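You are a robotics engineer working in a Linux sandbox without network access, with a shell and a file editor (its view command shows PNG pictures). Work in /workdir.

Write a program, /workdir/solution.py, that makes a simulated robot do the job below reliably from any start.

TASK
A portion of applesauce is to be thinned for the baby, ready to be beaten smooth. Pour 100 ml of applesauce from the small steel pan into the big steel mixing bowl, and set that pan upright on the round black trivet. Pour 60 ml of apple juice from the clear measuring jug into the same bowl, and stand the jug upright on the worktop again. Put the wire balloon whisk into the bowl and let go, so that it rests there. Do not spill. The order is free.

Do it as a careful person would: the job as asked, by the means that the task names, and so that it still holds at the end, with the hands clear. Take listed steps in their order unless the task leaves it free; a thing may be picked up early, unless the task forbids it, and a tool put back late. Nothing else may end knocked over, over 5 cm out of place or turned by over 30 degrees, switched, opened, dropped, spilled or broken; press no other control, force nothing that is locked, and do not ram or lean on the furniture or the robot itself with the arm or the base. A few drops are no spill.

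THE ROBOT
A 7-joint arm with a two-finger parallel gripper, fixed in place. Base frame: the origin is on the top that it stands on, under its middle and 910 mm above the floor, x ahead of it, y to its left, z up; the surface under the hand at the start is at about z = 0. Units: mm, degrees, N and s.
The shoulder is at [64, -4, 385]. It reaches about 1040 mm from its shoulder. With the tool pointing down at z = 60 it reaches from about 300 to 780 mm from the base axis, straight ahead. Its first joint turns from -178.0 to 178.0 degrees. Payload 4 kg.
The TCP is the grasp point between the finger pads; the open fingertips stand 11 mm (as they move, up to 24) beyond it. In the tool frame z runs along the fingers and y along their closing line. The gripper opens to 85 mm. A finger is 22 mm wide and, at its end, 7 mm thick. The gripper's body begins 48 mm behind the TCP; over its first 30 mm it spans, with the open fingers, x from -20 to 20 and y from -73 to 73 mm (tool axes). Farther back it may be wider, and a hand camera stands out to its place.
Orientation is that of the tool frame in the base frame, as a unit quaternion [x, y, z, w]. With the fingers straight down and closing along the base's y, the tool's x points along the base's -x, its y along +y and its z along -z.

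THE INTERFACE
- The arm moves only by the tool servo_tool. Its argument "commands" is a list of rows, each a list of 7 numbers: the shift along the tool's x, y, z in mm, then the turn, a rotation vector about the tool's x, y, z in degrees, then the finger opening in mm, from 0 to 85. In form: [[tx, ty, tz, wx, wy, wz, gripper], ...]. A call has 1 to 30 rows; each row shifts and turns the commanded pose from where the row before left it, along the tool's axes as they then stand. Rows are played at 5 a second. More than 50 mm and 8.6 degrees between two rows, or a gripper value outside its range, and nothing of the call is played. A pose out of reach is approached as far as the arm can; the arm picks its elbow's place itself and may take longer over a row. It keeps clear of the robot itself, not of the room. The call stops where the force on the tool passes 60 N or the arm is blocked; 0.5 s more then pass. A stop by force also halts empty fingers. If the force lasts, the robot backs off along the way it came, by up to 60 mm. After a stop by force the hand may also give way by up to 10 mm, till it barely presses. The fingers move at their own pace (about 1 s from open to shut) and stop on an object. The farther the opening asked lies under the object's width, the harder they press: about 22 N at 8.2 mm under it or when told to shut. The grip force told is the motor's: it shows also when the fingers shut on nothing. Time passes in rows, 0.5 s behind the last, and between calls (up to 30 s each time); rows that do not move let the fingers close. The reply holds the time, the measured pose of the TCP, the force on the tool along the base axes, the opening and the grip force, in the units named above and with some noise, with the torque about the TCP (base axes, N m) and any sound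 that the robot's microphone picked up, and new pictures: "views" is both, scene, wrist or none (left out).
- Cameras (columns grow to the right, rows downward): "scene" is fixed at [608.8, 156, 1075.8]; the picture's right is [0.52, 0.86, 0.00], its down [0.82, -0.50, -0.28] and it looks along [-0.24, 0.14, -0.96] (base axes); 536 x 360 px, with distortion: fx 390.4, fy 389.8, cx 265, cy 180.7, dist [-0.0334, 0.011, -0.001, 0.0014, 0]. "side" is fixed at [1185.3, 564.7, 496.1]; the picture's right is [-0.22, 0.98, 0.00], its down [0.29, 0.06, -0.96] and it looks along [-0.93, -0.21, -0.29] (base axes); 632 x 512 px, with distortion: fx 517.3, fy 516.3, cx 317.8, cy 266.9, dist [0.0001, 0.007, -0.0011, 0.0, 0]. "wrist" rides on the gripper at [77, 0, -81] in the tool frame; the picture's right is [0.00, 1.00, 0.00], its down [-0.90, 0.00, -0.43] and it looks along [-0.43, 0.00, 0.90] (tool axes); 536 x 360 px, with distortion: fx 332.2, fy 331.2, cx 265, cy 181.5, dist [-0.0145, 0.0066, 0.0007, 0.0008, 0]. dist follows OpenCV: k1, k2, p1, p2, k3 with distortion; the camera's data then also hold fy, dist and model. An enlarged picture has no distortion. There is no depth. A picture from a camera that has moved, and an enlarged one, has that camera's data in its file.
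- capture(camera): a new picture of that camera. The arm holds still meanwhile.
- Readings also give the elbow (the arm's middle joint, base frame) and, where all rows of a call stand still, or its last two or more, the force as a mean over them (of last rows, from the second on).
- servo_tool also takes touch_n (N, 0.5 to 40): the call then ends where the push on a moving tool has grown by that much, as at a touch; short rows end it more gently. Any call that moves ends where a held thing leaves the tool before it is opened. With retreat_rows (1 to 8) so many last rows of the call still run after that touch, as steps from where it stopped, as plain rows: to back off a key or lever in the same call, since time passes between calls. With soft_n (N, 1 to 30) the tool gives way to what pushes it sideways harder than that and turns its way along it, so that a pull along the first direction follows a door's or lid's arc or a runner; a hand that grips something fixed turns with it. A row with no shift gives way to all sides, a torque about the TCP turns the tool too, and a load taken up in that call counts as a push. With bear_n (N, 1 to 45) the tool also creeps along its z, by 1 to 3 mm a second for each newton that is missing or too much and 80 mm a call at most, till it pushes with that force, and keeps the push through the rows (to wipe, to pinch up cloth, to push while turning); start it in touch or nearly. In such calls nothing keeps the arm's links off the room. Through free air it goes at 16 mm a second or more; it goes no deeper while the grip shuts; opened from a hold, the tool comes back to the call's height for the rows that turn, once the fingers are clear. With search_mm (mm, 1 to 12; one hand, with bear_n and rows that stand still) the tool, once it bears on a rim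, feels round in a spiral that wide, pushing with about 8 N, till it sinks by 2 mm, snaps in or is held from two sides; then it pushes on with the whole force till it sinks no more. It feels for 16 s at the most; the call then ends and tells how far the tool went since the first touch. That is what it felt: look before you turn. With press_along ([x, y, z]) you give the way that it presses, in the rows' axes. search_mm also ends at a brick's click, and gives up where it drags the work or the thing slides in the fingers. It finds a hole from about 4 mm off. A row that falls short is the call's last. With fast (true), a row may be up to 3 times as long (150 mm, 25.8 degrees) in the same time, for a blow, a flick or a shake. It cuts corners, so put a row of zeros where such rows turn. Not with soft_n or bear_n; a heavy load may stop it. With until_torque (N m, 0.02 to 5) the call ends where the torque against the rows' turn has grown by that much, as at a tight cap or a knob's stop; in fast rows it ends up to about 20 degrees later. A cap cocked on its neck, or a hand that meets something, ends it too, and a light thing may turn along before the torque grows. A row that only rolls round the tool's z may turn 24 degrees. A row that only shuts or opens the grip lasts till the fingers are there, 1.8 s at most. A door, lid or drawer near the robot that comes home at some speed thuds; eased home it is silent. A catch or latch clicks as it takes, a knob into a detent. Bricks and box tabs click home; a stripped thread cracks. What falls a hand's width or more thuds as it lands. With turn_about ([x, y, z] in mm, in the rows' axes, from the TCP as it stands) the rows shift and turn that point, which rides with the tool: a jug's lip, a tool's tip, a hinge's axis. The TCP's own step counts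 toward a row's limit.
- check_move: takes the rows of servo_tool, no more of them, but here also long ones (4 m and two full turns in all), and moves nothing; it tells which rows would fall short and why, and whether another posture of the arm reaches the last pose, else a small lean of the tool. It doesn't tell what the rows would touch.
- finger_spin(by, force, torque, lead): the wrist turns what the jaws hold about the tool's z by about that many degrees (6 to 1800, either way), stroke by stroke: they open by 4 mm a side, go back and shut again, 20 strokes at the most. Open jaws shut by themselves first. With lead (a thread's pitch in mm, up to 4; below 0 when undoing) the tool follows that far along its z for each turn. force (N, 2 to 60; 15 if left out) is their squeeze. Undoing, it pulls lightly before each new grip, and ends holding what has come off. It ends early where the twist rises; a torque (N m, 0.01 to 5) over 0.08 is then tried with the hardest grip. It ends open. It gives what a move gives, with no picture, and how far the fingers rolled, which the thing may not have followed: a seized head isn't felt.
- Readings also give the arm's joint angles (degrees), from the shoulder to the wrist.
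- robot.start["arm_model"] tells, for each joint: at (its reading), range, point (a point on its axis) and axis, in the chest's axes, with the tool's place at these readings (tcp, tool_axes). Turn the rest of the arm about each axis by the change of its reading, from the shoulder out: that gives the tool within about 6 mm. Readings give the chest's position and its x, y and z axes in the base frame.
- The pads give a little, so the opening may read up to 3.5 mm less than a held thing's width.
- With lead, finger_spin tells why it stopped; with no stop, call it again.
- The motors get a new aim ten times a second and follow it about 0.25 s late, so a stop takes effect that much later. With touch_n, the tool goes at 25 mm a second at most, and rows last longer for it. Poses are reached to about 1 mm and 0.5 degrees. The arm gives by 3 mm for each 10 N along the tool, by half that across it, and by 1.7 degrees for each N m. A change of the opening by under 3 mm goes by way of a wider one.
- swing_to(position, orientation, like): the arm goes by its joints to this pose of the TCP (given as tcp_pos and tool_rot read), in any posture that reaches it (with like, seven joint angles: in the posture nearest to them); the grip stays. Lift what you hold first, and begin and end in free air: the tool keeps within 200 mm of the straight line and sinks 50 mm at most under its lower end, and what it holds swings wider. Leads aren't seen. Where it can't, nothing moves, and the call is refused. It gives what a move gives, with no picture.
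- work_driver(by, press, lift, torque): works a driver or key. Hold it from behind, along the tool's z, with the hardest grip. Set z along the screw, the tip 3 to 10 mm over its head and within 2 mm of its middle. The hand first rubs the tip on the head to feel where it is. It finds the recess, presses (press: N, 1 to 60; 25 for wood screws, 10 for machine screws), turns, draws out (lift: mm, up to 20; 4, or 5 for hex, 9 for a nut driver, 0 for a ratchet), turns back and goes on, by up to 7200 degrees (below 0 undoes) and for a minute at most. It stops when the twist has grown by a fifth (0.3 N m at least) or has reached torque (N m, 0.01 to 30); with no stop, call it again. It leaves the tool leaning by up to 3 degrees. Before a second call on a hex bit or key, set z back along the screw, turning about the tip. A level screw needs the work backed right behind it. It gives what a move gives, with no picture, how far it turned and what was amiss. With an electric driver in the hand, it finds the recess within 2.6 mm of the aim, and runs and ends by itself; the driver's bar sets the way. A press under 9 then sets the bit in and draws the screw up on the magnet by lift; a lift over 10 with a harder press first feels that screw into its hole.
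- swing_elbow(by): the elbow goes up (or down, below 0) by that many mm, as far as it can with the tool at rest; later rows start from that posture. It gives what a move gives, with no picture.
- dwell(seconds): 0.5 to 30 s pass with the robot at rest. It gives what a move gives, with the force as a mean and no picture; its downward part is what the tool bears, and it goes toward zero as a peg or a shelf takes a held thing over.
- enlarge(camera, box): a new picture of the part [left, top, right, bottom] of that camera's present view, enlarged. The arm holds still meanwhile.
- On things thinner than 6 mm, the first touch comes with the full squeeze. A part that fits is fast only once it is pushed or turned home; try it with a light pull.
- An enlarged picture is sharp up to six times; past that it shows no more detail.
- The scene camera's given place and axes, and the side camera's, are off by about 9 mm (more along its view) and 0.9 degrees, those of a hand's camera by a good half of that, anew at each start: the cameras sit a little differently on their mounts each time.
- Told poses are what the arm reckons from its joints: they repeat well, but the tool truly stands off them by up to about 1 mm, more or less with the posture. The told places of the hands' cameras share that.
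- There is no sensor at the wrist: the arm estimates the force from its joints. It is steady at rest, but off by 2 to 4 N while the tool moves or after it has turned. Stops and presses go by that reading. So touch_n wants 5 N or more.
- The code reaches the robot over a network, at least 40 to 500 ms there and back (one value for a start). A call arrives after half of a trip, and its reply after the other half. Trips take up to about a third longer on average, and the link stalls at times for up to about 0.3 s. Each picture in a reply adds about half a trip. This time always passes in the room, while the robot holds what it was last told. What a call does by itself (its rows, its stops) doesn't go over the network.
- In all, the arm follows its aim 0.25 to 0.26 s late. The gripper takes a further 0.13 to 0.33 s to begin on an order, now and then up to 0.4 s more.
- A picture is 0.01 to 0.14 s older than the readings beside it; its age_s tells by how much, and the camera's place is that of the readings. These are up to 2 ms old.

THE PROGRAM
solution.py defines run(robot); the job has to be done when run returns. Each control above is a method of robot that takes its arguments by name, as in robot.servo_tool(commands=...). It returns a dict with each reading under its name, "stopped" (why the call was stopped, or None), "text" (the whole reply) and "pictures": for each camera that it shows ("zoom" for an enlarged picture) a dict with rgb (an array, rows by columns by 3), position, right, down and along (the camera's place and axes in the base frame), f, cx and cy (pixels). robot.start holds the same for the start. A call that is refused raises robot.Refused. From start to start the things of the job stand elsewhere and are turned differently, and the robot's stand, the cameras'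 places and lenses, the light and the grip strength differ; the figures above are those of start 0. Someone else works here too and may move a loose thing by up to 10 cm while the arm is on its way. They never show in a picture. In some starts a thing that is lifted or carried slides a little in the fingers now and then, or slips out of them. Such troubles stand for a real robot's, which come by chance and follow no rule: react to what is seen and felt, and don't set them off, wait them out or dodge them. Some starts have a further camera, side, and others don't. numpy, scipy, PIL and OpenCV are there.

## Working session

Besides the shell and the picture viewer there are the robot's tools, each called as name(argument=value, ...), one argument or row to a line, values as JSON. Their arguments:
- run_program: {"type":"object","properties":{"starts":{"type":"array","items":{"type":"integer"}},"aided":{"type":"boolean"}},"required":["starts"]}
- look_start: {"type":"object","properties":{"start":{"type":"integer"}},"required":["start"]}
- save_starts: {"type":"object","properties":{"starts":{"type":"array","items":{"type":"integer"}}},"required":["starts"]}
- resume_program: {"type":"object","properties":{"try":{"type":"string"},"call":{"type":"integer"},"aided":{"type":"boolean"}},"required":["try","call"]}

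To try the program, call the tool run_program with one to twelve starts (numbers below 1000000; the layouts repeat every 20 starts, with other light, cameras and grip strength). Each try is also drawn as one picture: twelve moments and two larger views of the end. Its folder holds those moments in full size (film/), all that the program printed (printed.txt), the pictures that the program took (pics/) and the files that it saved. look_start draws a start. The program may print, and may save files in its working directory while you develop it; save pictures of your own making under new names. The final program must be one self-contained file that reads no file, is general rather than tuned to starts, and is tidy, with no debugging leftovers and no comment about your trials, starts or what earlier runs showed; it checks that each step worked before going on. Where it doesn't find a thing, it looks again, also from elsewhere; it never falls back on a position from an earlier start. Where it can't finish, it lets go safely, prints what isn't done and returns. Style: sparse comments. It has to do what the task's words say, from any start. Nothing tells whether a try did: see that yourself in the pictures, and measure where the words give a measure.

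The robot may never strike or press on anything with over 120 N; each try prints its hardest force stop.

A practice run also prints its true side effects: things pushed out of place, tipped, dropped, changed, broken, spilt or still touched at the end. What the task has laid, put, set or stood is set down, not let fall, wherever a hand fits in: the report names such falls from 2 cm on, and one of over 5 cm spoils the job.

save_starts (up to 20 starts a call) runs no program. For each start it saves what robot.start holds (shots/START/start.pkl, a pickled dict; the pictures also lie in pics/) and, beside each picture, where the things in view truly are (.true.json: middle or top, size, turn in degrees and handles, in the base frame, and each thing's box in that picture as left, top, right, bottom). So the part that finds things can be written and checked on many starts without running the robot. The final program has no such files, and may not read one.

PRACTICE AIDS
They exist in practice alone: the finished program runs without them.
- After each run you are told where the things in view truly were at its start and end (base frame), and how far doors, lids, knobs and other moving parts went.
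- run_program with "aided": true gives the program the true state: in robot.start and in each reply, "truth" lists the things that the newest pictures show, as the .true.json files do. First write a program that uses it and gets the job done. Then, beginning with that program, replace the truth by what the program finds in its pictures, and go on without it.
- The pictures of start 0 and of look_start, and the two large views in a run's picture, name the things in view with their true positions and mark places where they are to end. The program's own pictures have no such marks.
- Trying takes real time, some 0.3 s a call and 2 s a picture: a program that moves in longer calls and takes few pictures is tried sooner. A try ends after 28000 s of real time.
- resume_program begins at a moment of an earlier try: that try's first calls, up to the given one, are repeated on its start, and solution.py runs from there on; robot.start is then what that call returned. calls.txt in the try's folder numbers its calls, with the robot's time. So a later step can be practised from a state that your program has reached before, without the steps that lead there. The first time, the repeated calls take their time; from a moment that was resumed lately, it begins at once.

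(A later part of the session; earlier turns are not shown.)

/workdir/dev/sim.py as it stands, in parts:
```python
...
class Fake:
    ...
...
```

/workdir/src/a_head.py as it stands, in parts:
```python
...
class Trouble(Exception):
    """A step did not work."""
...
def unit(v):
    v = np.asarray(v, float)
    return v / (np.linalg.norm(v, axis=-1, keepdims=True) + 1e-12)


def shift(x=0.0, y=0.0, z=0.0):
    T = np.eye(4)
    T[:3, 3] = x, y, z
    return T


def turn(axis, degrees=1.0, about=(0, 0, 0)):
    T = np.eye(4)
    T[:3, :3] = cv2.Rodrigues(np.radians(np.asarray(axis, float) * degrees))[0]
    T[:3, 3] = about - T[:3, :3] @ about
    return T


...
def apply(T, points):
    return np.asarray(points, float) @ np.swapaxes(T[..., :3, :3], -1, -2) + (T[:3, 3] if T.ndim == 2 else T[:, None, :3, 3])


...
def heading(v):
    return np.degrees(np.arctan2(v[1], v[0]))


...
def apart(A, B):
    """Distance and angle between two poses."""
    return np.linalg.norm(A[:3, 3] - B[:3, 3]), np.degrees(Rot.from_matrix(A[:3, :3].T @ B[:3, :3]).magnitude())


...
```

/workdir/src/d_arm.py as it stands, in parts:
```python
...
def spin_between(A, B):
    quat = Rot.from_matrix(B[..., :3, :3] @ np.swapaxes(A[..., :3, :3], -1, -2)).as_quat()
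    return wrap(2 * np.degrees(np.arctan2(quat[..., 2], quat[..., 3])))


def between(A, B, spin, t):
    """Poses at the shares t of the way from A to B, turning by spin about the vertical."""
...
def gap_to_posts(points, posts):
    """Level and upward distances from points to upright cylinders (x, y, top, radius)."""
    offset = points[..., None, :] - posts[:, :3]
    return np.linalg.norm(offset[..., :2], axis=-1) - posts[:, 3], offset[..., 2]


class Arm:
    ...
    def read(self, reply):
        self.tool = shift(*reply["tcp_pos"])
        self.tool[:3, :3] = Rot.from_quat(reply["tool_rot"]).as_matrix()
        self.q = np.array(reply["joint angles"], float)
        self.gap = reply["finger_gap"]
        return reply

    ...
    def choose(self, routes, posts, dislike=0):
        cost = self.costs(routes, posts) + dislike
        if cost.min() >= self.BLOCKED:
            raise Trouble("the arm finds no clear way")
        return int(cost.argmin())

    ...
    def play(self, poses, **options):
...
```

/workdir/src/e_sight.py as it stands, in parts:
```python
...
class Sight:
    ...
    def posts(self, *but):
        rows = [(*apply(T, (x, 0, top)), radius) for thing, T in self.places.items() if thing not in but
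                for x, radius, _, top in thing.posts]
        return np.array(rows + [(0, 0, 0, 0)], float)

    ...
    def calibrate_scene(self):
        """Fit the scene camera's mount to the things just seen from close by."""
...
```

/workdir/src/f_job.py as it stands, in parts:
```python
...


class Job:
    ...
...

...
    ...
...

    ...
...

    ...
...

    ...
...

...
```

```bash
        others = [refine(thing, views, T, (4, 3, 2))[0] for view in views for T, _ in locate(thing, view, old[:3, 3], 140, 2)]
        best = max(others + [old], key=evidence)
        if evidence(best) > max(0.42, evidence(old) + 0.12):
            self.places[thing] = best
            return apart(best, old)[0]
        return 0.0 if evidence(old) > 0.3 else None

    def fit_held(self, curves, spread, views, tries):
        """Fit the held thing's pose in the fingers; curves(view, T, extra) are its edges at pose T."""
        tool, pose = self.arm.tool, self.arm.pose

        def placed(x):
            return tool @ nudge(x) @ inv(tool) @ pose

        def model(x, views=views):
            return [(view, curves(view, placed(x), x[6:])) for view in views]

        starts = [np.r_[slide, 0, sag, 0, np.zeros(len(spread) - 6)] for slide, sag in tries]
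        best = None
        for start in starts:
            x, _ = align(lambda x: model(x, views[:1]), spread, (14, 8, 5), start)
            x, fit = align(model, spread, (5, 3, 2, 2), x)
            best = max(best or (x, fit), (x, fit), key=lambda item: item[1])
            if fit > 0.75:
                break
        if best[1] < 0.45:
            raise Trouble(f"the {self.arm.held.name} is not seen to sit well in the fingers")
        self.arm.grip = inv(placed(best[0])) @ tool
        return best[0][6:]

    def slips(self):
        down = -self.arm.tool[2, :3]
        return [(mm * down, sag) for mm in (0, 6, 12) for sag in (0, -6, 6, -13, -20)]

    def held_pan(self):
        self.fit_held(lambda view, T, _: Pan.curves(view, T), [4, 1, 4, 2, 6, 3], [self.look()], self.slips())

    def held_jug(self, volume, measure=False):
        """Fit the jug's pose in the fingers from its rim and the juice's edge; gives the juice's volume."""
        hollow, pose = Jug.hollow, self.arm.pose
        level = hollow.level(pose[2, :3], volume)
        wall = hollow.shore(pose[2, :3], level)[0]
        centre = (wall.min(0) + wall.max(0)) / 2
        centre += (level - pose[2, :3] @ centre) * pose[2, :3]
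        rim = ring(Jug.radius, Jug.height, count=144)[28:-27]

        def curves(view, T, extra):
            shore = hollow.shore(T[2, :3], T[2, :3] @ centre + extra[0])
            return [apply(T, c) for c in (rim, *shore[:1 + measure])]

        views = [self.look()]
        if measure:
            views.append(self.closer(views[0], apply(pose, wall)))
        rise, = self.fit_held(curves, [3, 1, 3, 2, 6, 2, 5 if measure else 0.5], views, self.slips())
        up = self.arm.pose[2, :3]
        return hollow.volume(up, up @ centre + rise)

    def heap(self):
        """The area in square mm that the sauce covers in the bowl."""
        bowl = self.places[Bowl]
        view = self.closer(self.look(), apply(bowl, ring(85, 20)))
        top = sample(view.smooth, view.project(level_grid(bowl[:3, 3], 180, 0.5, 12)))
        orange = (top[..., 0] - top[..., 2]).clip(0)
        labels, count = ndimage.label(ndimage.binary_opening(orange > max(25, 0.7 * np.percentile(orange, 99)), iterations=3))
        if not count:
            return 0.0
        cells = np.argwhere(labels == np.bincount(labels[labels > 0]).argmax())
        return 0.25 * cv2.contourArea(cv2.convexHull(cells.astype(np.int32)))


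E
cat > f_job.py <<'E'
# ---------------------------------------------------------------- the job

def tipping(vessel, tilt):
    """The vessel tipped toward its spout, with the lip at the origin."""
    return turn(np.cross(Z, unit(vessel.lip * (1, 1, 0))), tilt) @ shift(*-vessel.lip)


def kept_at(vessel, tilt):
    """What the vessel holds, level with its lip, at that tilt."""
    up = tipping(vessel, tilt)[2, :3]
    brink = unit(vessel.lip * (1, 1, 0)) * (vessel.hollow.radius + vessel.hollow.slope * vessel.height) + vessel.height * Z
    return vessel.hollow.volume(up, up @ brink)


def tilt_keeping(vessel, volume):
    return brentq(lambda tilt: kept_at(vessel, tilt) - max(volume, 1), 0, 90)


def raised(T, height):
    return shift(z=max(0, height - T[2, 3])) @ T


class Job:
    CARRY_HEIGHT = 170
    JUICE_REST = 56

    def __init__(self, robot):
        self.robot = robot
        self.arm = Arm(robot)
        self.sight = Sight(robot, self.arm)
        self.places = self.sight.places
        self.taken_from, self.release_opening = None, 85
        self.sauce_in_bowl, self.sauce_tilt = 0.0, None
        self.juice_before, self.juice_left = None, None

    def approach(self, tool):
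        ready = tool @ shift(z=-90)
        return [self.arm.upright(tool), raised(ready, 200), ready, tool]

    def take(self, thing, grip):
        arm = self.arm
        arm.opening = 85
        arm.travel(self.approach(self.places[thing] @ grip.tool)[:-1], self.sight.posts(thing))
        T = thing.recheck(self.sight.look(), self.places[thing])
        if T is None:
            raise Trouble(f"the {thing.name} is no longer where it was")
        self.places[thing] = T
        arm.opening = grip.opening
        arm.move(T @ grip.tool @ shift(z=-50), speed=12)
        if arm.move(T @ grip.tool, speed=10, touch_n=15)["stopped"]:
            raise Trouble(f"the fingers met something on their way to the {thing.name}")
        arm.fingers(0)
        if not grip.gaps[0] < arm.gap < grip.gaps[1]:
            arm.fingers(grip.opening)
            raise Trouble(f"the fingers missed the {thing.name}")
        arm.held, arm.grip = thing, inv(T) @ arm.tool
        self.taken_from, self.release_opening = T, grip.opening

    def lift(self):
        self.arm.move(shift(z=30) @ self.arm.pose, speed=8)
        self.check_hold()
        self.arm.move(raised(self.taken_from, self.CARRY_HEIGHT), speed=22, rate=3)

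    def check_hold(self):
        if self.arm.held is Pan:
            self.sight.held_pan()
        elif self.arm.held is Jug:
            self.sight.held_jug(self.juice_left)

    def carry(self, *route):
        self.arm.travel(route, self.sight.posts(self.arm.held), speed=26, rate=6)

    def set_down(self, T):
        self.arm.move(shift(z=14) @ T, speed=15, rate=3)
        self.arm.move(shift(z=-2) @ T, speed=4, touch_n=10)
        if self.arm.pose[2, 3] > T[2, 3] + 6:
            self.arm.move(shift(z=-2) @ T, speed=4, touch_n=8)
        self.let_go()

    def let_go(self):
        arm = self.arm
        self.places[arm.held] = arm.pose
        arm.held, arm.grip = None, np.eye(4)
        arm.fingers(self.release_opening)
        self.withdraw()

    def withdraw(self):
        arm = self.arm
        if arm.tool[2, 3] < 200:
            back = arm.tool @ shift(z=-70)
            arm.play(arm.path(arm.tool, back, 15, 8) + arm.path(back, raised(back, 230), 40, 8))

    def over_bowl(self, vessel, yaw, tilt):
        """The vessel's pose for pouring; the lip comes down as the foot swings clear of the bowl's rim."""
        x, y, _ = self.places[Bowl][:3, 3]
        ahead = vessel.lip_ahead * unit(vessel.lip * (1, 1, 0))
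        return standing(x, y, yaw, np.interp(tilt, *vessel.lip_heights)) @ shift(*ahead) @ tipping(vessel, tilt)

    def tilting(self, vessel, yaw, first, last, rate):
        return [self.over_bowl(vessel, yaw, t) for t in np.linspace(first, last, int(abs(last - first) / rate) + 2)[1:]]

    def bring_to_bowl(self, vessel, most):
        """Carry the vessel upright over the bowl, from a side that lets it tip that far; gives its yaw."""
        yaws = np.arange(-180, 180, 10)
        routes = [[raised(self.over_bowl(vessel, yaw, 0), self.CARRY_HEIGHT)]
                  + [self.over_bowl(vessel, yaw, tilt) for tilt in (0, most / 2, most)] for yaw in yaws]
        cost = self.arm.costs(routes, self.sight.posts(vessel))
        cost = cost + 0.2 * (np.roll(cost, 1) + np.roll(cost, -1)).clip(0, 30)
        if cost.min() >= Arm.BLOCKED:
            raise Trouble(f"the arm cannot tip the {vessel.name} over the bowl")
        self.carry(routes[cost.argmin()][0])
        return yaws[cost.argmin()]

    def arrive(self, target, bring):
        """Bring the held thing over a target until the target is seen to be still there."""
        for _ in range(4):
            result = bring()
            moved = self.sight.watch(target)
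            if moved is None:
                self.carry(raised(self.taken_from, self.CARRY_HEIGHT))
                if self.sight.watch(target) == 0:
                    return bring()
            elif moved < 6:
                return result
        raise Trouble(f"the {target.name} is not seen where it should be")

    # ---- applesauce

    def turn_pan(self, angle):
        """Swivel the pan where it stands."""
        T = self.places[Pan]
        routes = [self.approach(T @ grip.tool) + [T @ turn(Z, angle * k) @ grip.tool for k in (0.5, 1)] for grip in PAN_PINCH]
        self.take(Pan, PAN_PINCH[self.arm.choose(routes, self.sight.posts(Pan))])
        self.arm.move(self.arm.pose @ turn(Z, angle), speed=10, rate=3)
        self.let_go()

    def room_for(self, thing, T):
        x, radius, low, _ = np.transpose(thing.posts)
        side, above = gap_to_posts(apply(T, np.c_[x, 0 * x, low]), self.sight.posts(thing))
        return np.maximum(side - radius[:, None], above).min()

    def take_pan(self):
        angles = np.array([0, -20, 20, -35, 35, -50, 50, -65, 65, -80, 80, -100, 100])
        for _ in range(3):
            self.sight.find(Pan)
            T = self.places[Pan]
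            tools = [T @ turn(Z, angle) @ PAN_GRIP.tool for angle in angles]
            dislike = [0 if angle == 0 else 14 + abs(angle) / 15 + Arm.BLOCKED
                       * any(self.room_for(Pan, T @ turn(Z, angle * k)) < min(10, self.room_for(Pan, T) - 1) for k in (0.3, 0.6, 1))
                       for angle in angles]
            best = self.arm.choose([self.approach(tool) + [shift(z=self.CARRY_HEIGHT) @ tool] for tool in tools],
                                   self.sight.posts(Pan), dislike)
            if best == 0:
                self.sight.calibrate_scene()
                self.take(Pan, PAN_GRIP)
                return self.lift()
            self.turn_pan(angles[best])
        raise Trouble("the pan's handle stays out of reach")

    def sauce_bout(self, yaw, tilt):
        arm = self.arm
        arm.move(self.over_bowl(Pan, yaw, 0), speed=20, rate=3)
        arm.play(self.tilting(Pan, yaw, 0, 30, 5))
        self.check_hold()
        arm.move(self.over_bowl(Pan, yaw, 30), speed=20, rate=3)
        arm.play(self.tilting(Pan, yaw, 30, tilt, 2))
        arm.play([arm.pose] * 20 + self.tilting(Pan, yaw, tilt, 30, 5))
        arm.play(self.tilting(Pan, yaw, 30, 0, 5))

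    def measure_sauce(self, yaw):
        self.arm.move(self.over_bowl(Pan, yaw, 0) @ shift(-60, 75, 10), speed=20, rate=3)
        area = self.sight.heap()
        return 100 * (area / 7850) ** 1.25

    def pour_sauce(self):
        for _ in range(7):
            yaw = self.arrive(Bowl, lambda: self.bring_to_bowl(Pan, 68))
            missing = SAUCE_ML - self.sauce_in_bowl
            self.sauce_tilt = 52 if self.sauce_tilt is None else self.sauce_tilt + min(missing / 6.5, 6)
            self.sauce_bout(yaw, self.sauce_tilt)
            self.sauce_in_bowl = self.measure_sauce(yaw)
            print(f"applesauce in the bowl: {self.sauce_in_bowl:.0f} ml")
            if self.sauce_in_bowl > SAUCE_ML - 4:
                return
        raise Trouble("too little applesauce came out")

    def bring_to_trivet(self):
        x, y, _ = self.places[Trivet][:3, 3]
        poses = [standing(x, y, yaw, Trivet.height) for yaw in range(-180, 180, 8)]
        routes = [[raised(T, self.CARRY_HEIGHT), T] for T in poses]
        jug = self.places.get(Jug, np.eye(4))[:2, 3]
        dislike = [max(0, 400 - np.linalg.norm(apply(T, 220 * X)[:2] - jug)) / 20 for T in poses]
        best = self.arm.choose(routes, self.sight.posts(Pan, Trivet), dislike)
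        self.carry(routes[best][0])
        return poses[best]

    def applesauce(self):
        self.sight.find(Bowl)
        self.take_pan()
        if self.sauce_in_bowl <= SAUCE_ML - 4:
            self.pour_sauce()
        self.arm.move(raised(self.arm.pose, self.CARRY_HEIGHT), speed=20)
        T = self.arrive(Trivet, self.bring_to_trivet)
        self.arm.move(shift(z=40) @ T, speed=22)
        self.check_hold()
        self.set_down(T)
        if Pan.recheck(self.sight.look(), T) is None:
            raise Trouble("the pan is not seen standing on the trivet")

    # ---- apple juice

    def jug_spots(self):
        """Free places for the jug, among the job's other things and so on the same stretch of worktop."""
        hull = cv2.convexHull(np.float32([T[:2, 3] for T in self.places.values()]))
        jug, bowl = self.places[Jug][:3, 3], self.places[Bowl][:3, 3]
        spots = level_grid(jug, 20, 15).reshape(-1, 3)
        spots = spots[[cv2.pointPolygonTest(hull, (float(x), float(y)), True) > 0 for x, y, _ in spots]]
        room = gap_to_posts(spots, self.sight.posts(Jug))[0].min(1) - Jug.radius
        cost = (np.linalg.norm(spots - bowl, axis=1) + 0.4 * np.linalg.norm(spots - jug, axis=1) + 3 * (45 - room).clip(0)
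                + (np.linalg.norm(spots - self.arm.base, axis=1) - 680).clip(0))
        return [spots[k] for k in np.argsort(cost) if room[k] > 15][:1] + [jug]

    def turn_jug(self, spot, wanted):
        """Pinch the jug by its rim and move it, just clear of the worktop, so that its handle comes within reach."""
        T, posts = self.places[Jug], self.sight.posts(Jug)
        now = heading(T[:, 0])
        reach = self.arm.costs([self.approach(T @ grip.tool) for grip in JUG_PINCH], posts)
        short = wrap(wanted - now)
        angles = [full - np.copysign(less, full) for full in (short, short - np.copysign(360, short))
                  for less in (0, 20, 40, 60, 90, 120) if less <= abs(full) + 20 and abs(full) - less < 170]
        options = []
        for angle in angles:
            way = between(T, standing(*spot[:2], now + angle), angle, np.linspace(0, 1, 10))
            if min(self.room_for(Jug, step) for step in way) >= min(8, self.room_for(Jug, T) - 1):
                options += [(grip, angle, way) for grip, cost in zip(JUG_PINCH, reach) if cost < Arm.BLOCKED]
        if not options:
            return False
        cost = self.arm.costs([self.approach(T @ grip.tool) + list(way[3::3] @ grip.tool) for grip, _, way in options], posts)
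        cost += [(wrap(now + angle - wanted) / 25) ** 2 + 5 * (1 + grip.tool[2, 2]) for grip, angle, _ in options]
        if cost.min() >= Arm.BLOCKED:
            return False
        grip, angle, way = options[cost.argmin()]
        self.take(Jug, grip)
        self.arm.move(shift(z=14) @ self.arm.pose, speed=5)
        self.arm.move(shift(z=14) @ way[-1], speed=14, rate=5, spin=angle)
        self.set_down(way[-1])
        return True

    def take_jug(self):
        for attempt in range(5):
            view = self.sight.find(Jug)
            T = self.places[Jug]
            if self.juice_left is None:
                self.juice_left = juice_standing(view, T)
            tool = T @ JUG_GRIP.tool
            cost = self.arm.costs([self.approach(tool) + [shift(z=40) @ tool]], self.sight.posts(Jug))
            if cost[0] < 8 + 8 * attempt:
                self.take(Jug, JUG_GRIP)
                self.arm.move(shift(z=30) @ self.arm.pose, speed=8)
                return self.check_hold()
            if not any(self.turn_jug(spot, heading(self.arm.base - spot)) for spot in self.jug_spots()):
                break
        raise Trouble("the jug's handle stays out of reach")

    def hoisted(self, T):
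        """The jug at carrying height, drawn in as far as the arm needs to get it there."""
        wrist = apply(T @ self.arm.grip, -310 * Z) * (1, 1, 0) - self.arm.base
        return shift(*-unit(wrist) * max(0, np.linalg.norm(wrist) - 665)) @ raised(T, self.CARRY_HEIGHT)

    def pour_juice(self):
        arm, rest = self.arm, self.JUICE_REST
        yaw = self.arrive(Bowl, lambda: self.bring_to_bowl(Jug, 84))
        arm.move(self.over_bowl(Jug, yaw, 0), speed=20, rate=3)
        arm.play(self.tilting(Jug, yaw, 0, rest - 15, 4))
        self.check_hold()
        arm.play(arm.path(arm.pose, self.over_bowl(Jug, yaw, rest), 10, 2) + [self.over_bowl(Jug, yaw, rest)] * 6)
        self.juice_left = self.sight.held_jug(self.juice_left, measure=True)
        self.juice_before = self.juice_before or self.juice_left
        goal, lead = self.juice_before - JUICE_ML, -1.5
        for _ in range(10):
            missing = self.juice_left - goal
            if missing < 2.5:
                break
            tilt = tilt_keeping(Jug, self.juice_left - (0.6 * missing if missing > 20 else missing)) + lead
            arm.move(self.over_bowl(Jug, yaw, rest), speed=10, rate=2)
            arm.play(self.tilting(Jug, yaw, rest, tilt - 6, 2) + self.tilting(Jug, yaw, tilt - 6, tilt, 0.8))
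            arm.play([arm.pose] * 15 + self.tilting(Jug, yaw, tilt, rest + 3, 3) + self.tilting(Jug, yaw, rest + 3, rest, 1.2))
            arm.play([arm.pose] * 5)
            before, self.juice_left = self.juice_left, self.sight.held_jug(kept_at(Jug, tilt - lead), measure=True)
            print(f"apple juice in the bowl: {self.juice_before - self.juice_left:.0f} ml")
            lead = tilt - tilt_keeping(Jug, self.juice_left) + 0.3 * (before - self.juice_left < 1.5)
        arm.play(self.tilting(Jug, yaw, rest, 0, 4))
        if self.juice_left - goal > 6:
            raise Trouble("too little apple juice came out")

    def apple_juice(self):
        self.sight.find(Bowl)
        self.take_jug()
        self.arm.move(self.hoisted(self.taken_from), speed=22, rate=3)
        self.pour_juice()
        self.check_hold()
        poses = [standing(*spot[:2], yaw) for spot in self.jug_spots() for yaw in range(-180, 180, 12)]
        routes = [[self.hoisted(T), shift(z=40) @ T, T] for T in poses]
        best = self.arm.choose(routes, self.sight.posts(Jug), 30 * (np.arange(len(poses)) // 30))
        self.carry(*routes[best][:2])
        self.check_hold()
        self.set_down(poses[best])
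        self.sight.find(Jug)

    # ---- whisk

    def in_bowl(self, yaw):
        """The whisk leaning in the bowl, with its handle on the rim."""
        x, y, _ = self.places[Bowl][:3, 3]
        return standing(x, y, yaw) @ shift(-119, 0, 134) @ turn(Y, 35) @ shift(80, 0, -14.5)

    def bring_whisk(self):
        poses = [self.in_bowl(yaw) for yaw in range(-180, 180, 15)]
        routes = [[shift(z=130) @ T, T] for T in poses]
        best = self.arm.choose(routes, self.sight.posts(Whisk, Bowl))
        self.carry(routes[best][0])
        return poses[best]

    def whisk(self):
        self.sight.find(Bowl)
        self.sight.find(Whisk)
        T = self.places[Whisk]
        options = [(grip, self.in_bowl(heading(T[:, 0]) + angle)) for grip in WHISK_GRIPS for angle in (-90, -45, 0, 45, 90)]
        routes = [self.approach(T @ grip.tool) + [raised(T, self.CARRY_HEIGHT) @ grip.tool, shift(z=130) @ goal @ grip.tool]
                  for grip, goal in options]
        self.take(Whisk, options[self.arm.choose(routes, self.sight.posts(Whisk))][0])
        self.lift()
        self.set_down(self.arrive(Bowl, self.bring_whisk))

    # ---- the whole

    def recover(self):
        """Put back whatever is held and clear the hand."""
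        arm = self.arm
        if not arm.held:
            return self.withdraw()
        if arm.pose[2, 3] < 45:
            return self.set_down(standing(*arm.pose[:2, 3], heading(arm.pose[:, 0])))
        level = standing(*arm.pose[:2, 3], spin_between(np.eye(4), arm.pose), max(arm.pose[2, 3], self.CARRY_HEIGHT))
        arm.move(level, speed=20, rate=4)
        self.carry(self.hoisted(self.taken_from), shift(z=40) @ self.taken_from)
        self.set_down(self.taken_from)

    def attempt(self, step, tries=5):
        for _ in range(tries):
            try:
                self.arm.raise_elbow()
                step()
                return True
            except (Trouble, self.robot.Refused) as trouble:
                print(f"{step.__name__}: {trouble}")
                self.recover()
                if isinstance(trouble, Lost):
                    break
        return False

    def run(self):
        self.sight.survey()
        if not self.attempt(self.sight.calibrate_wrist):
            return print("Not done: anything")
        for step in (self.applesauce, self.apple_juice, self.whisk):
            if not self.attempt(step):
                print(f"Not done: {step.__name__}")


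def juice_standing(view, T):
    """The volume of juice in the standing jug, from the height of its edge."""
    def fit(z):
        return support([(view, [apply(T, Jug.hollow.shore(Z, z)[0])])])

    heights = np.arange(13, 80, 0.5)
    return Jug.hollow.volume(Z, heights[ndimage.gaussian_filter1d([fit(z) for z in heights], 3).argmax()])


def run(robot):
    Job(robot).run()
E
python3 - <<'E'
s=open('a_head.py').read()
s=s.replace('''# ---------------------------------------------------------------- geometry''','''class Lost(Trouble):
    """A thing was not found anywhere."""


# ---------------------------------------------------------------- geometry''')
open('a_head.py','w').write(s)
s=open('b_shapes.py').read()
s=s.replace("    lip_heights = (0, 15, 36), (225, 215, 158)\n","    lip_ahead, lip_heights = 8, ((0, 15, 36), (225, 215, 158))\n").replace("    lip_heights = (0, 20, 56), (298, 280, 200)\n","    lip_ahead, lip_heights = -12, ((0, 20, 56, 70), (298, 280, 200, 180))\n")
open('b_shapes.py','w').write(s)
s=open('d_arm.py').read()
s=s.replace('''    def fingers(''','''    def straighten(self, posts):
        routes = [[self.upright(self.tool) @ turn(Z, spin)] for spin in range(-180, 180, 30)]
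        self.travel(routes[self.choose(routes, posts)], posts)
        self.raise_elbow()

    def fingers(''')
s=s.replace('''        worst, travel = 0, 0
''','''        worst, travel = 0, 0
        leeway = np.minimum(self.room(A, self.chain.forward(q)[2], posts) - 3, 0)
''').replace('''            worst = np.maximum(worst, self.strain(new, T, joints, posts) + self.BLOCKED * (miss > 3))
''','''            room = self.room(T, joints, posts)
            worst = np.maximum(worst, self.strain(new, T, room) + self.BLOCKED * ((miss > 3) | (room < leeway * (t < 1))))
''')
s=s.replace('''    def strain(self, q, T, joints, posts):
        """A cost for nearness to joint limits and obstacles."""
''','''    def room(self, T, joints, posts):
        """How far the arm, the hand and a thing held upright stay from the obstacles."""
''').replace('''        room = np.concatenate(room, 1).min(1)
        side, above = gap_to_posts(hand[:, 1:], np''','''        return np.concatenate(room, 1).min(1)

    def strain(self, q, T, room):
        """A cost for nearness to joint limits, obstacles and the clutter around the robot's stand."""
        hand = apply(T @ self.grip, self.HAND[1:, :3])
        side, above = gap_to_posts(hand, np''').replace(''' + self.BLOCKED * (room < 0))''',')')
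open('d_arm.py','w').write(s)
E
cd ../dev; cat > sim.py <<'E'
# kinematic stand-in for the robot, with perception replaced by the truth
from lib import *
import io,contextlib
class Fake:
    class Refused(Exception): pass
    def __init__(s,st,W):
        s.start=st; s.ch=Chain(st); s.q=np.array(st['joint angles'],float)[None]; p,R,_,_=s.ch.forward(s.q); s.T=shift(*p[0]); s.T[:3,:3]=R[0]; s.t=0; s.gap=85; s.want=21; s.slack=99; s.Q=[]
    def rep(s):
        p,R,_,_=s.ch.forward(s.q)
        return {'tcp_pos':p[0],'tool_rot':Rot.from_matrix(R[0]).as_quat(),'joint angles':s.q[0],'finger_gap':s.gap,'stopped':None}
    def servo_tool(s,commands,**k):
        for r in commands:
            assert np.linalg.norm(r[:3])<=50 and np.linalg.norm(r[3:6])<=8.6, r
            s.T=s.T@nudge(np.array(r)); s.q,m,_=s.ch.inverse(s.q,s.T[None]); s.gap=r[6] or s.want; s.Q.append(s.q[0])
        s.t+=len(commands)/5+.8
        return s.rep()
    def swing_elbow(s,by):
        for _ in range(40):
            q=s.q.copy(); q[0,2]-=np.clip(q[0,2],-6,6); n,m,P=s.ch.inverse(q,s.T[None])
            if m[0]<1.5: s.q=n
        return s.rep()
def simulate(st,W,verbose=False):
    r=Fake(st,W); j=Job(r); S=j.sight; notes=[]
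    S.survey=lambda:S.places.update(W)
    def find(th): S.aim(apply(S.places[th],th.middle),th.elevation,420); S.places[th][2,3]=0
    S.find=find
    def calibrate_wrist():
        find(Trivet); t=W[Trivet][:3,3]; S.aim(t,78,320,0,0); S.aim(t+130*toward(heading(t-j.arm.base)-90),72,520,0,110)
    S.calibrate_wrist=calibrate_wrist
    S.calibrate_scene=S.look=S.held_pan=lambda *a:None
    S.watch=lambda th:0.; S.held_jug=lambda v,measure=False:v; S.heap=lambda:8000
    for th in NAMES: th.recheck=staticmethod(lambda v,T:T)
    import lib; lib.juice_standing=lambda v,T:150
    take=j.take
    def take2(th,g):
        r.want=np.mean(g.gaps); take(th,g); notes.append(f"{th.name[0].upper()}{np.degrees(np.arcsin(-g.tool[2,2])):.0f}@{heading(j.arm.pose[:,0]):.0f}"+(str(j.arm.q.round().astype(int)) if verbose else ''))
    j.take=take2
    lg=j.let_go
    def lg2(): notes.append(f"put{j.arm.pose[:2,3].round().astype(int) if j.arm.held is Jug else ''}@{heading(j.arm.pose[:,0]):.0f}"+(str(j.arm.q.round().astype(int)) if verbose else '')); lg()
    j.let_go=lg2
    bb=j.bring_to_bowl
    def bb2(v,m): y=bb(v,m); notes.append(f'pour{y}'); return y
    j.bring_to_bowl=bb2
    o=io.StringIO()
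    with contextlib.redirect_stdout(o):
        try: j.run()
        except Trouble as e: print('CRASH',e)
    bad=[l for l in o.getvalue().split('\n') if l and 'in the bowl:' not in l and not l.startswith('Done')]
    return f"{r.t:.0f}s J3max{np.abs(r.Q)[100:,2].max():.0f} "+' '.join(notes),bad
def layout(s):
    st=pickle.load(open(f'../shots/{s%20}/start.pkl','rb')); tr=json.load(open(f'../shots/{s%20}/pics/000_scene.true.json'))['things']
    return st,{th:true_pose(tr,th) for th in NAMES}
if __name__=='__main__':
    for s in (map(int,sys.argv[1:]) if sys.argv[1:] else range(20)):
        t=time.time(); print(s,*simulate(*layout(s),len(sys.argv)>1),round(time.time()-t))
E
python3 sim.py
```

```text
0 246s J3max112 P90@-167 put@-87 P48@-87 pour-30 put@-100 J70@52 put[329 631]@-73 J72@-73 pour160 put[329 616]@-144 W78@-90 put@-75 [] 13
1 320s J3max65 P90@25 put@60 P48@60 put@60 P48@60 put@60 P48@60 put@60 P48@60 put@60 P48@60 put@60 J72@-103 pour160 put[368 615]@180 ['applesauce: the arm cannot tip the pan over the bowl', 'applesauce: the arm cannot tip the pan over the bowl', 'applesauce: the arm cannot tip the pan over the bowl', 'applesauce: the arm cannot tip the pan over the bowl', 'applesauce: the arm cannot tip the pan over the bowl', 'Not done: applesauce', 'whisk: the arm finds no clear way', 'whisk: the arm finds no clear way', 'whisk: the arm finds no clear way', 'whisk: the arm finds no clear way', 'whisk: the arm finds no clear way', 'Not done: whisk'] 16
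2 209s J3max112 P48@-103 pour-20 put@-100 J70@-22 put[363 617]@-76 J72@-76 pour160 put[363 603]@180 W78@-90 put@-75 [] 9
3 212s J3max112 P48@-49 pour-30 put@-100 J70@4 put[332 625]@-114 J72@-114 pour160 put[332 610]@-144 W78@-90 put@-75 [] 10
4 182s J3max112 P48@-94 pour-40 put@-100 J72@-91 pour160 put[364 618]@180 W78@-90 put@-75 [] 6
5 211s J3max112 P48@-35 pour-30 put@-100 J70@61 put[390 611]@-158 J72@-158 pour160 put[390 596]@180 W78@-90 put@-75 [] 11
6 205s J3max112 P48@-86 pour-30 put@-100 J70@155 put[369 616]@-137 J72@-137 pour160 put[369 601]@180 W78@-90 put@-75 [] 10
7 348s J3max88 P90@172 put@92 P48@92 put@92 P48@92 put@92 P48@92 put@92 P48@92 put@92 P48@92 put@92 J70@3 put[325 627]@-113 J72@-113 pour160 put[325 612]@-144 W78@-90 put@-75 ['applesauce: the arm cannot tip the pan over the bowl', 'applesauce: the arm cannot tip the pan over the bowl', 'applesauce: the arm cannot tip the pan over the bowl', 'applesauce: the arm cannot tip the pan over the bowl', 'applesauce: the arm cannot tip the pan over the bowl', 'Not done: applesauce'] 20
8 349s J3max79 P90@155 put@90 P48@90 put@90 P48@90 put@90 P48@90 put@90 P48@90 put@90 P48@90 put@90 J55@-2 put[369 668]@-75 J72@-75 pour160 put[369 653]@180 W90@-90 put@-60 ['applesauce: the arm cannot tip the pan over the bowl', 'applesauce: the arm cannot tip the pan over the bowl', 'applesauce: the arm cannot tip the pan over the bowl', 'applesauce: the arm cannot tip the pan over the bowl', 'applesauce: the arm cannot tip the pan over the bowl', 'Not done: applesauce'] 13
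9 327s J3max75 P48@79 put@79 P48@79 put@79 P48@79 put@79 P48@79 put@79 P48@79 put@79 J55@-62 put[360 619]@-76 J72@-76 pour160 put[360 604]@180 W78@-90 put@-75 ['applesauce: the arm cannot tip the pan over the bowl', 'applesauce: the arm cannot tip the pan over the bowl', 'applesauce: the arm cannot tip the pan over the bowl', 'applesauce: the arm cannot tip the pan over the bowl', 'applesauce: the arm cannot tip the pan over the bowl', 'Not done: applesauce'] 18
10 217s J3max119 P48@-10 pour-30 put@-100 J70@46 put[325 629]@-113 J72@-113 pour160 put[325 614]@-144 W78@-78 put@-45 [] 12
11 193s J3max112 P48@-60 pour-30 put@-100 J72@-130 pour160 put[373 618]@180 W65@-86 put@-45 [] 9
12 211s J3max99 P48@-39 pour-30 put@-100 J70@36 put[338 676]@-72 J72@-72 pour160 put[323 661]@-144 W90@-90 put@-60 [] 10
13 207s J3max90 P90@-136 put@-86 P48@-86 pour-20 put@-116 J72@-89 pour-10 put[394 599]@-60 W90@-90 put@-60 [] 8
14 213s J3max112 P48@-67 pour-30 put@-100 J55@76 put[348 621]@-135 J72@-135 pour160 put[348 606]@180 W78@-90 put@-75 [] 13
15 207s J3max112 P48@-101 pour-40 put@-100 J70@156 put[348 622]@-135 J72@-135 pour160 put[363 607]@180 W65@-90 put@-45 [] 10
16 321s J3max80 P90@-180 put@100 P48@100 put@100 P48@100 put@100 P48@100 put@100 P48@100 put@100 P48@100 put@100 J72@-111 pour160 put[378 665]@180 W90@-90 put@-60 ['applesauce: the arm cannot tip the pan over the bowl', 'applesauce: the arm cannot tip the pan over the bowl', 'applesauce: the arm cannot tip the pan over the bowl', 'applesauce: the arm cannot tip the pan over the bowl', 'applesauce: the arm cannot tip the pan over the bowl', 'Not done: applesauce'] 16
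17 216s J3max112 P48@-95 pour-30 put@-100 J70@56 put[361 620]@-76 J72@-76 pour160 put[361 605]@180 W78@-90 put@-75 [] 13
18 211s J3max112 P48@-70 pour-30 put@-100 J70@-24 put[333 625]@-114 J72@-114 pour160 put[333 610]@-144 W78@-90 put@-75 [] 12
19 209s J3max99 P48@-65 pour-30 put@-100 J70@164 put[329 674]@-132 J72@-132 pour160 put[314 659]@-144 W90@-90 put@-60 [] 10
```

```bash
cd /workdir/src; python3 - <<'E'
s=open('f_job.py').read()
a=s.index('    def turn_pan'); b=s.index('    def sauce_bout')
s=s[:a]+'''    def room_for(self, thing, T):
        x, radius, low, _ = np.transpose(thing.posts)
        side, above = gap_to_posts(apply(T, np.c_[x, 0 * x, low]), self.sight.posts(thing))
        return np.maximum(side - radius[:, None], above).min()

    def swivel(self, angle):
        """The pan's poses as it turns where it stands, edged outward if its handle has to pass the robot's stand."""
        T = self.places[Pan]
        out = T[:3, 3] - self.arm.base
        turned = np.array([T @ turn(Z, angle * k) for k in np.linspace(0, 1, 13)])
        ends = np.linalg.norm(apply(turned, [222 * X])[:, 0] - self.arm.base, axis=1)
        pushes = np.maximum.accumulate(min(ends[0], 250) - ends)
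        return np.array([shift(*push * unit(out)) @ step for push, step in zip(pushes.clip(0), turned)])

    def turn_pan(self, way):
        routes = [self.approach(way[0] @ grip.tool) + list(way[3::3] @ grip.tool) for grip in PAN_PINCH]
        self.take(Pan, PAN_PINCH[self.arm.choose(routes, self.sight.posts(Pan))])
        way = [self.arm.pose, *way[1:]]
        shares = np.linspace(0, 1, int(apart(way[1], way[2])[1] / 3.5) + 2)[1:]
        self.arm.play([T for a, b in zip(way, way[1:]) for T in between(a, b, spin_between(a, b), shares)])
        self.let_go()

    def take_pan(self):
        for _ in range(3):
            self.sight.find(Pan)
            least = min(10, self.room_for(Pan, self.places[Pan]) - 1)
            bearing = heading(self.places[Bowl][:3, 3] - self.arm.base)
            options, routes = [], []
            for angle in range(-180, 181, 15):
                way = self.swivel(angle)
                if all(self.room_for(Pan, T) > least for T in way):
                    for yaw in (bearing - 75, bearing - 95):
                        onward = [raised(T, self.CARRY_HEIGHT) for T in (way[-1], self.over_bowl(Pan, yaw, 0))]
                        routes.append(self.approach(way[-1] @ PAN_GRIP.tool) + [T @ PAN_GRIP.tool for T in onward])
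                        options.append((angle, way))
            dislike = [14 * (angle != 0) + abs(angle) / 20 + apart(way[0], way[-1])[0] / 6 for angle, way in options]
            angle, way = options[self.arm.choose(routes, self.sight.posts(Pan), dislike)]
            if angle == 0:
                self.sight.calibrate_scene()
                self.take(Pan, PAN_GRIP)
                return self.lift()
            self.turn_pan(way)
        raise Trouble("the pan's handle stays out of reach")

'''+s[b:]
open('f_job.py','w').write(s)
E
cd ../dev; python3 sim.py 0 1 2 7 8 9 10 13 14 16 18
```

```text
0 245s J3max112 P90@-167[ 30  46  14 121 -36  18  28] put@-92[  5  49   0 104   0  26  82] P48@-92[-32  64 -19  98 -35  40 140] pour-30 put@-100[ 49  76 -53 131 -31 -70  57] J70@52[ 46  83 -73  33  67  67  15] put[329 631]@-73[  62   71  -45   52   60   84 -134] J72@-73[ 26  75 -71  79  69  57   9] pour160 put[329 616]@-144[ 52  60 -44  87  71  51 -90] W78@-90[  51   79    4   37    4   74 -141] put@-75[  40   47  -21  107  -12   14 -116] [] 14
1 174s J3max112 P48@25[ -7  77 -41  70  42  92 165] pour-40 put@-100[ 54  70 -45 131 -28 -65  47] J72@-103[ 36  77 -67  63  73  59 -19] pour160 put[368 615]@180[  59   69  -46   61   65   71 -109] ['whisk: the arm finds no clear way', 'whisk: the arm finds no clear way', 'whisk: the arm finds no clear way', 'whisk: the arm finds no clear way', 'whisk: the arm finds no clear way', 'Not done: whisk'] 14
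2 209s J3max112 P48@-103[-43  59  -2 115 -55  43 171] pour-20 put@-100[ 50  75 -52 131 -31 -69  56] J70@-22[ 43  84 -79  43  65  72  41] put[363 617]@-76[ 42  71 -61  75  77  54 -45] J72@-76[ 23  75 -70  78  68  57   9] pour160 put[363 603]@180[  61   65  -37   65   58   66 -109] W78@-90[  50   79    3   37    5   74 -141] put@-75[  39   47  -21  107  -11   14 -117] [] 11
7 369s J3max89 P90@172[ 19  44  16 131 -61  13  45] put@97[ 48  57  46 110 -62  43 -47] P48@97[ 75  83  65  92 -36  58 -93] put@97[ 75  83  65  92 -36  58 -93] P48@97[  50   64   16   91   25   54 -143] put@97[  50   64   16   90   25   54 -143] P90@97[ 25  48  10 109 -18  25 -84] put@82[ 26  50  15 103 -23  29 -94] P48@82[  51   71   31   76    2   66 -131] put@82[  51   71   31   75    2   66 -132] P48@82[  43   68   15   75   18   68 -143] put@82[  43   69   15   75   18   68 -143] P48@82[  49   70   28   75    5   66 -134] put@82[  49   71   28   75    5   66 -134] J70@3[ 52  73 -46  47  57  55 -32] put[325 627]@-113[  72   75  -23   32   35   92 -143] J72@-113[ 40  60 -49  92  72  42 -53] pour160 put[325 612]@-144[ 54  58 -39  88  67  48 -89] W78@-90[  51   79    4   37    4   74 -141] put@-75[  40   47  -21  107  -12   14 -116] ['applesauce: the arm cannot tip the pan over the bowl', 'applesauce: the arm cannot tip the pan over the bowl', 'applesauce: the arm cannot tip the pan over the bowl', 'applesauce: the arm cannot tip the pan over the bowl', 'applesauce: the arm cannot tip the pan over the bowl', 'Not done: applesauce'] 19
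8 245s J3max99 P90@155[ 40  47  24 122 -52  22   2] put@-85[ -2  50  -2 102   3  28  93] P48@-85[-33  66 -17  87 -26  53 139] pour-30 put@-100[ 53  72 -49 122 -34 -60  57] J55@-2[ 48  80 -46  34  64  44 -29] put[369 668]@-75[  73   74  -23   42   58   82 -118] J72@-75[ 29  79 -73  66  68  62  15] pour160 put[369 653]@180[  65   72  -41   49   60   73 -102] W90@-90[  49   76    1   43   -2   61 -138] put@-60[ 28  57 -35 102 -17  17 -90] [] 15
9 327s J3max75 P48@79[  64   81   62   86  -32   66 -105] put@79[  64   82   61   86  -32   66 -105] P48@79[  41   66   15   85   18   61 -145] put@79[  41   66   15   85   18   61 -145] P48@79[  41   66   15   85   18   61 -145] put@79[  41   66   15   85   18   61 -145] P48@79[  41   66   15   85   18   61 -145] put@79[  41   66   15   85   18   61 -145] P48@79[  41   66   15   85   18   61 -145] put@79[  41   66   15   85   18   61 -145] J55@-62[ 49  75 -46  51  66  36 -29] put[360 619]@-76[ 61  56 -22  88  89  26 -94] J72@-76[ 24  73 -66  78  63  53  11] pour160 put[360 604]@180[  64   64  -32   65   54   64 -108] W78@-90[  51   79    3   37    5   74 -141] put@-75[  39   47  -21  107  -11   14 -117] ['applesauce: the arm cannot tip the pan over the bowl', 'applesauce: the arm cannot tip the pan over the bowl', 'applesauce: the arm cannot tip the pan over the bowl', 'applesauce: the arm cannot tip the pan over the bowl', 'applesauce: the arm cannot tip the pan over the bowl', 'Not done: applesauce'] 19
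10 217s J3max119 P48@-10[ 11  71   2  66 -15  84 168] pour-30 put@-100[ 49  76 -53 131 -31 -70  57] J70@46[ 50  86 -76  19  64  73  34] put[325 629]@-113[  68   78  -43   30   54   96 -147] J72@-113[ 32  76 -75  91  91  65 -58] pour160 put[325 614]@-144[ 44  71 -66  87  87  68 -94] W78@-78[ 46  80 -20  37  30  74  40] put@-45[ 27  55 -42 103  22  28  62] [] 13
13 208s J3max90 P90@-136[ 13  45  14 124 -39  15  79] put@-91[  4  48   9 109 -17  24 106] P48@-91[-28  62  -1  97 -47  53 155] pour-20 put@-116[ 55  71 -47 121 -42 -66  47] J72@-89[ 43  70 -39  52  33  51  19] pour-10 put[394 599]@-60[ 28  68 -46  66  31  53  54] W90@-90[ 50  70  11  57 -12  53  51] put@-60[ 25  53 -31 110 -37  16 112] [] 7
14 213s J3max112 P48@-67[-21  64  12  89 -37  70 170] pour-30 put@-100[ 49  76 -53 131 -31 -70  57] J55@76[ 70  86 -46  17  79  68 -69] put[348 621]@-135[ 36  91 -89  34  55  95  99] J72@-135[ 48  59 -42  88  69  46 -76] pour160 put[348 606]@180[  64   64  -33   65   55   64 -109] W78@-90[  51   79    4   37    4   74 -141] put@-75[  40   47  -21  107  -12   14 -116] [] 12
16 215s J3max99 P90@-180[ 24  44  10 127 -37  11  19] put@-90[ -5  49  -5 106  10  25  82] P48@-90[-40  66 -24  94 -22  44 135] pour-40 put@-100[ 54  71 -48 122 -33 -59  55] J72@-111[ 47  75 -50  46  55  57 -15] pour160 put[378 665]@180[ 69  72 -30  44  49  71 -96] W90@-90[  49   76    2   43   -2   61 -138] put@-60[ 28  57 -35 102 -18  17 -90] [] 7
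18 211s J3max112 P48@-70[-19  61   9 101 -42  60 171] pour-30 put@-100[ 49  76 -53 131 -31 -70  57] J70@-24[ 44  85 -79  37  65  73  42] put[333 625]@-114[ 57  72 -53  59  75  66 -79] J72@-114[ 38  62 -52  92  74  44 -54] pour160 put[333 610]@-144[ 52  59 -42  88  70  49 -89] W78@-90[  51   79    4   37    4   74 -141] put@-75[  40   47  -21  107  -12   14 -116] [] 10
```

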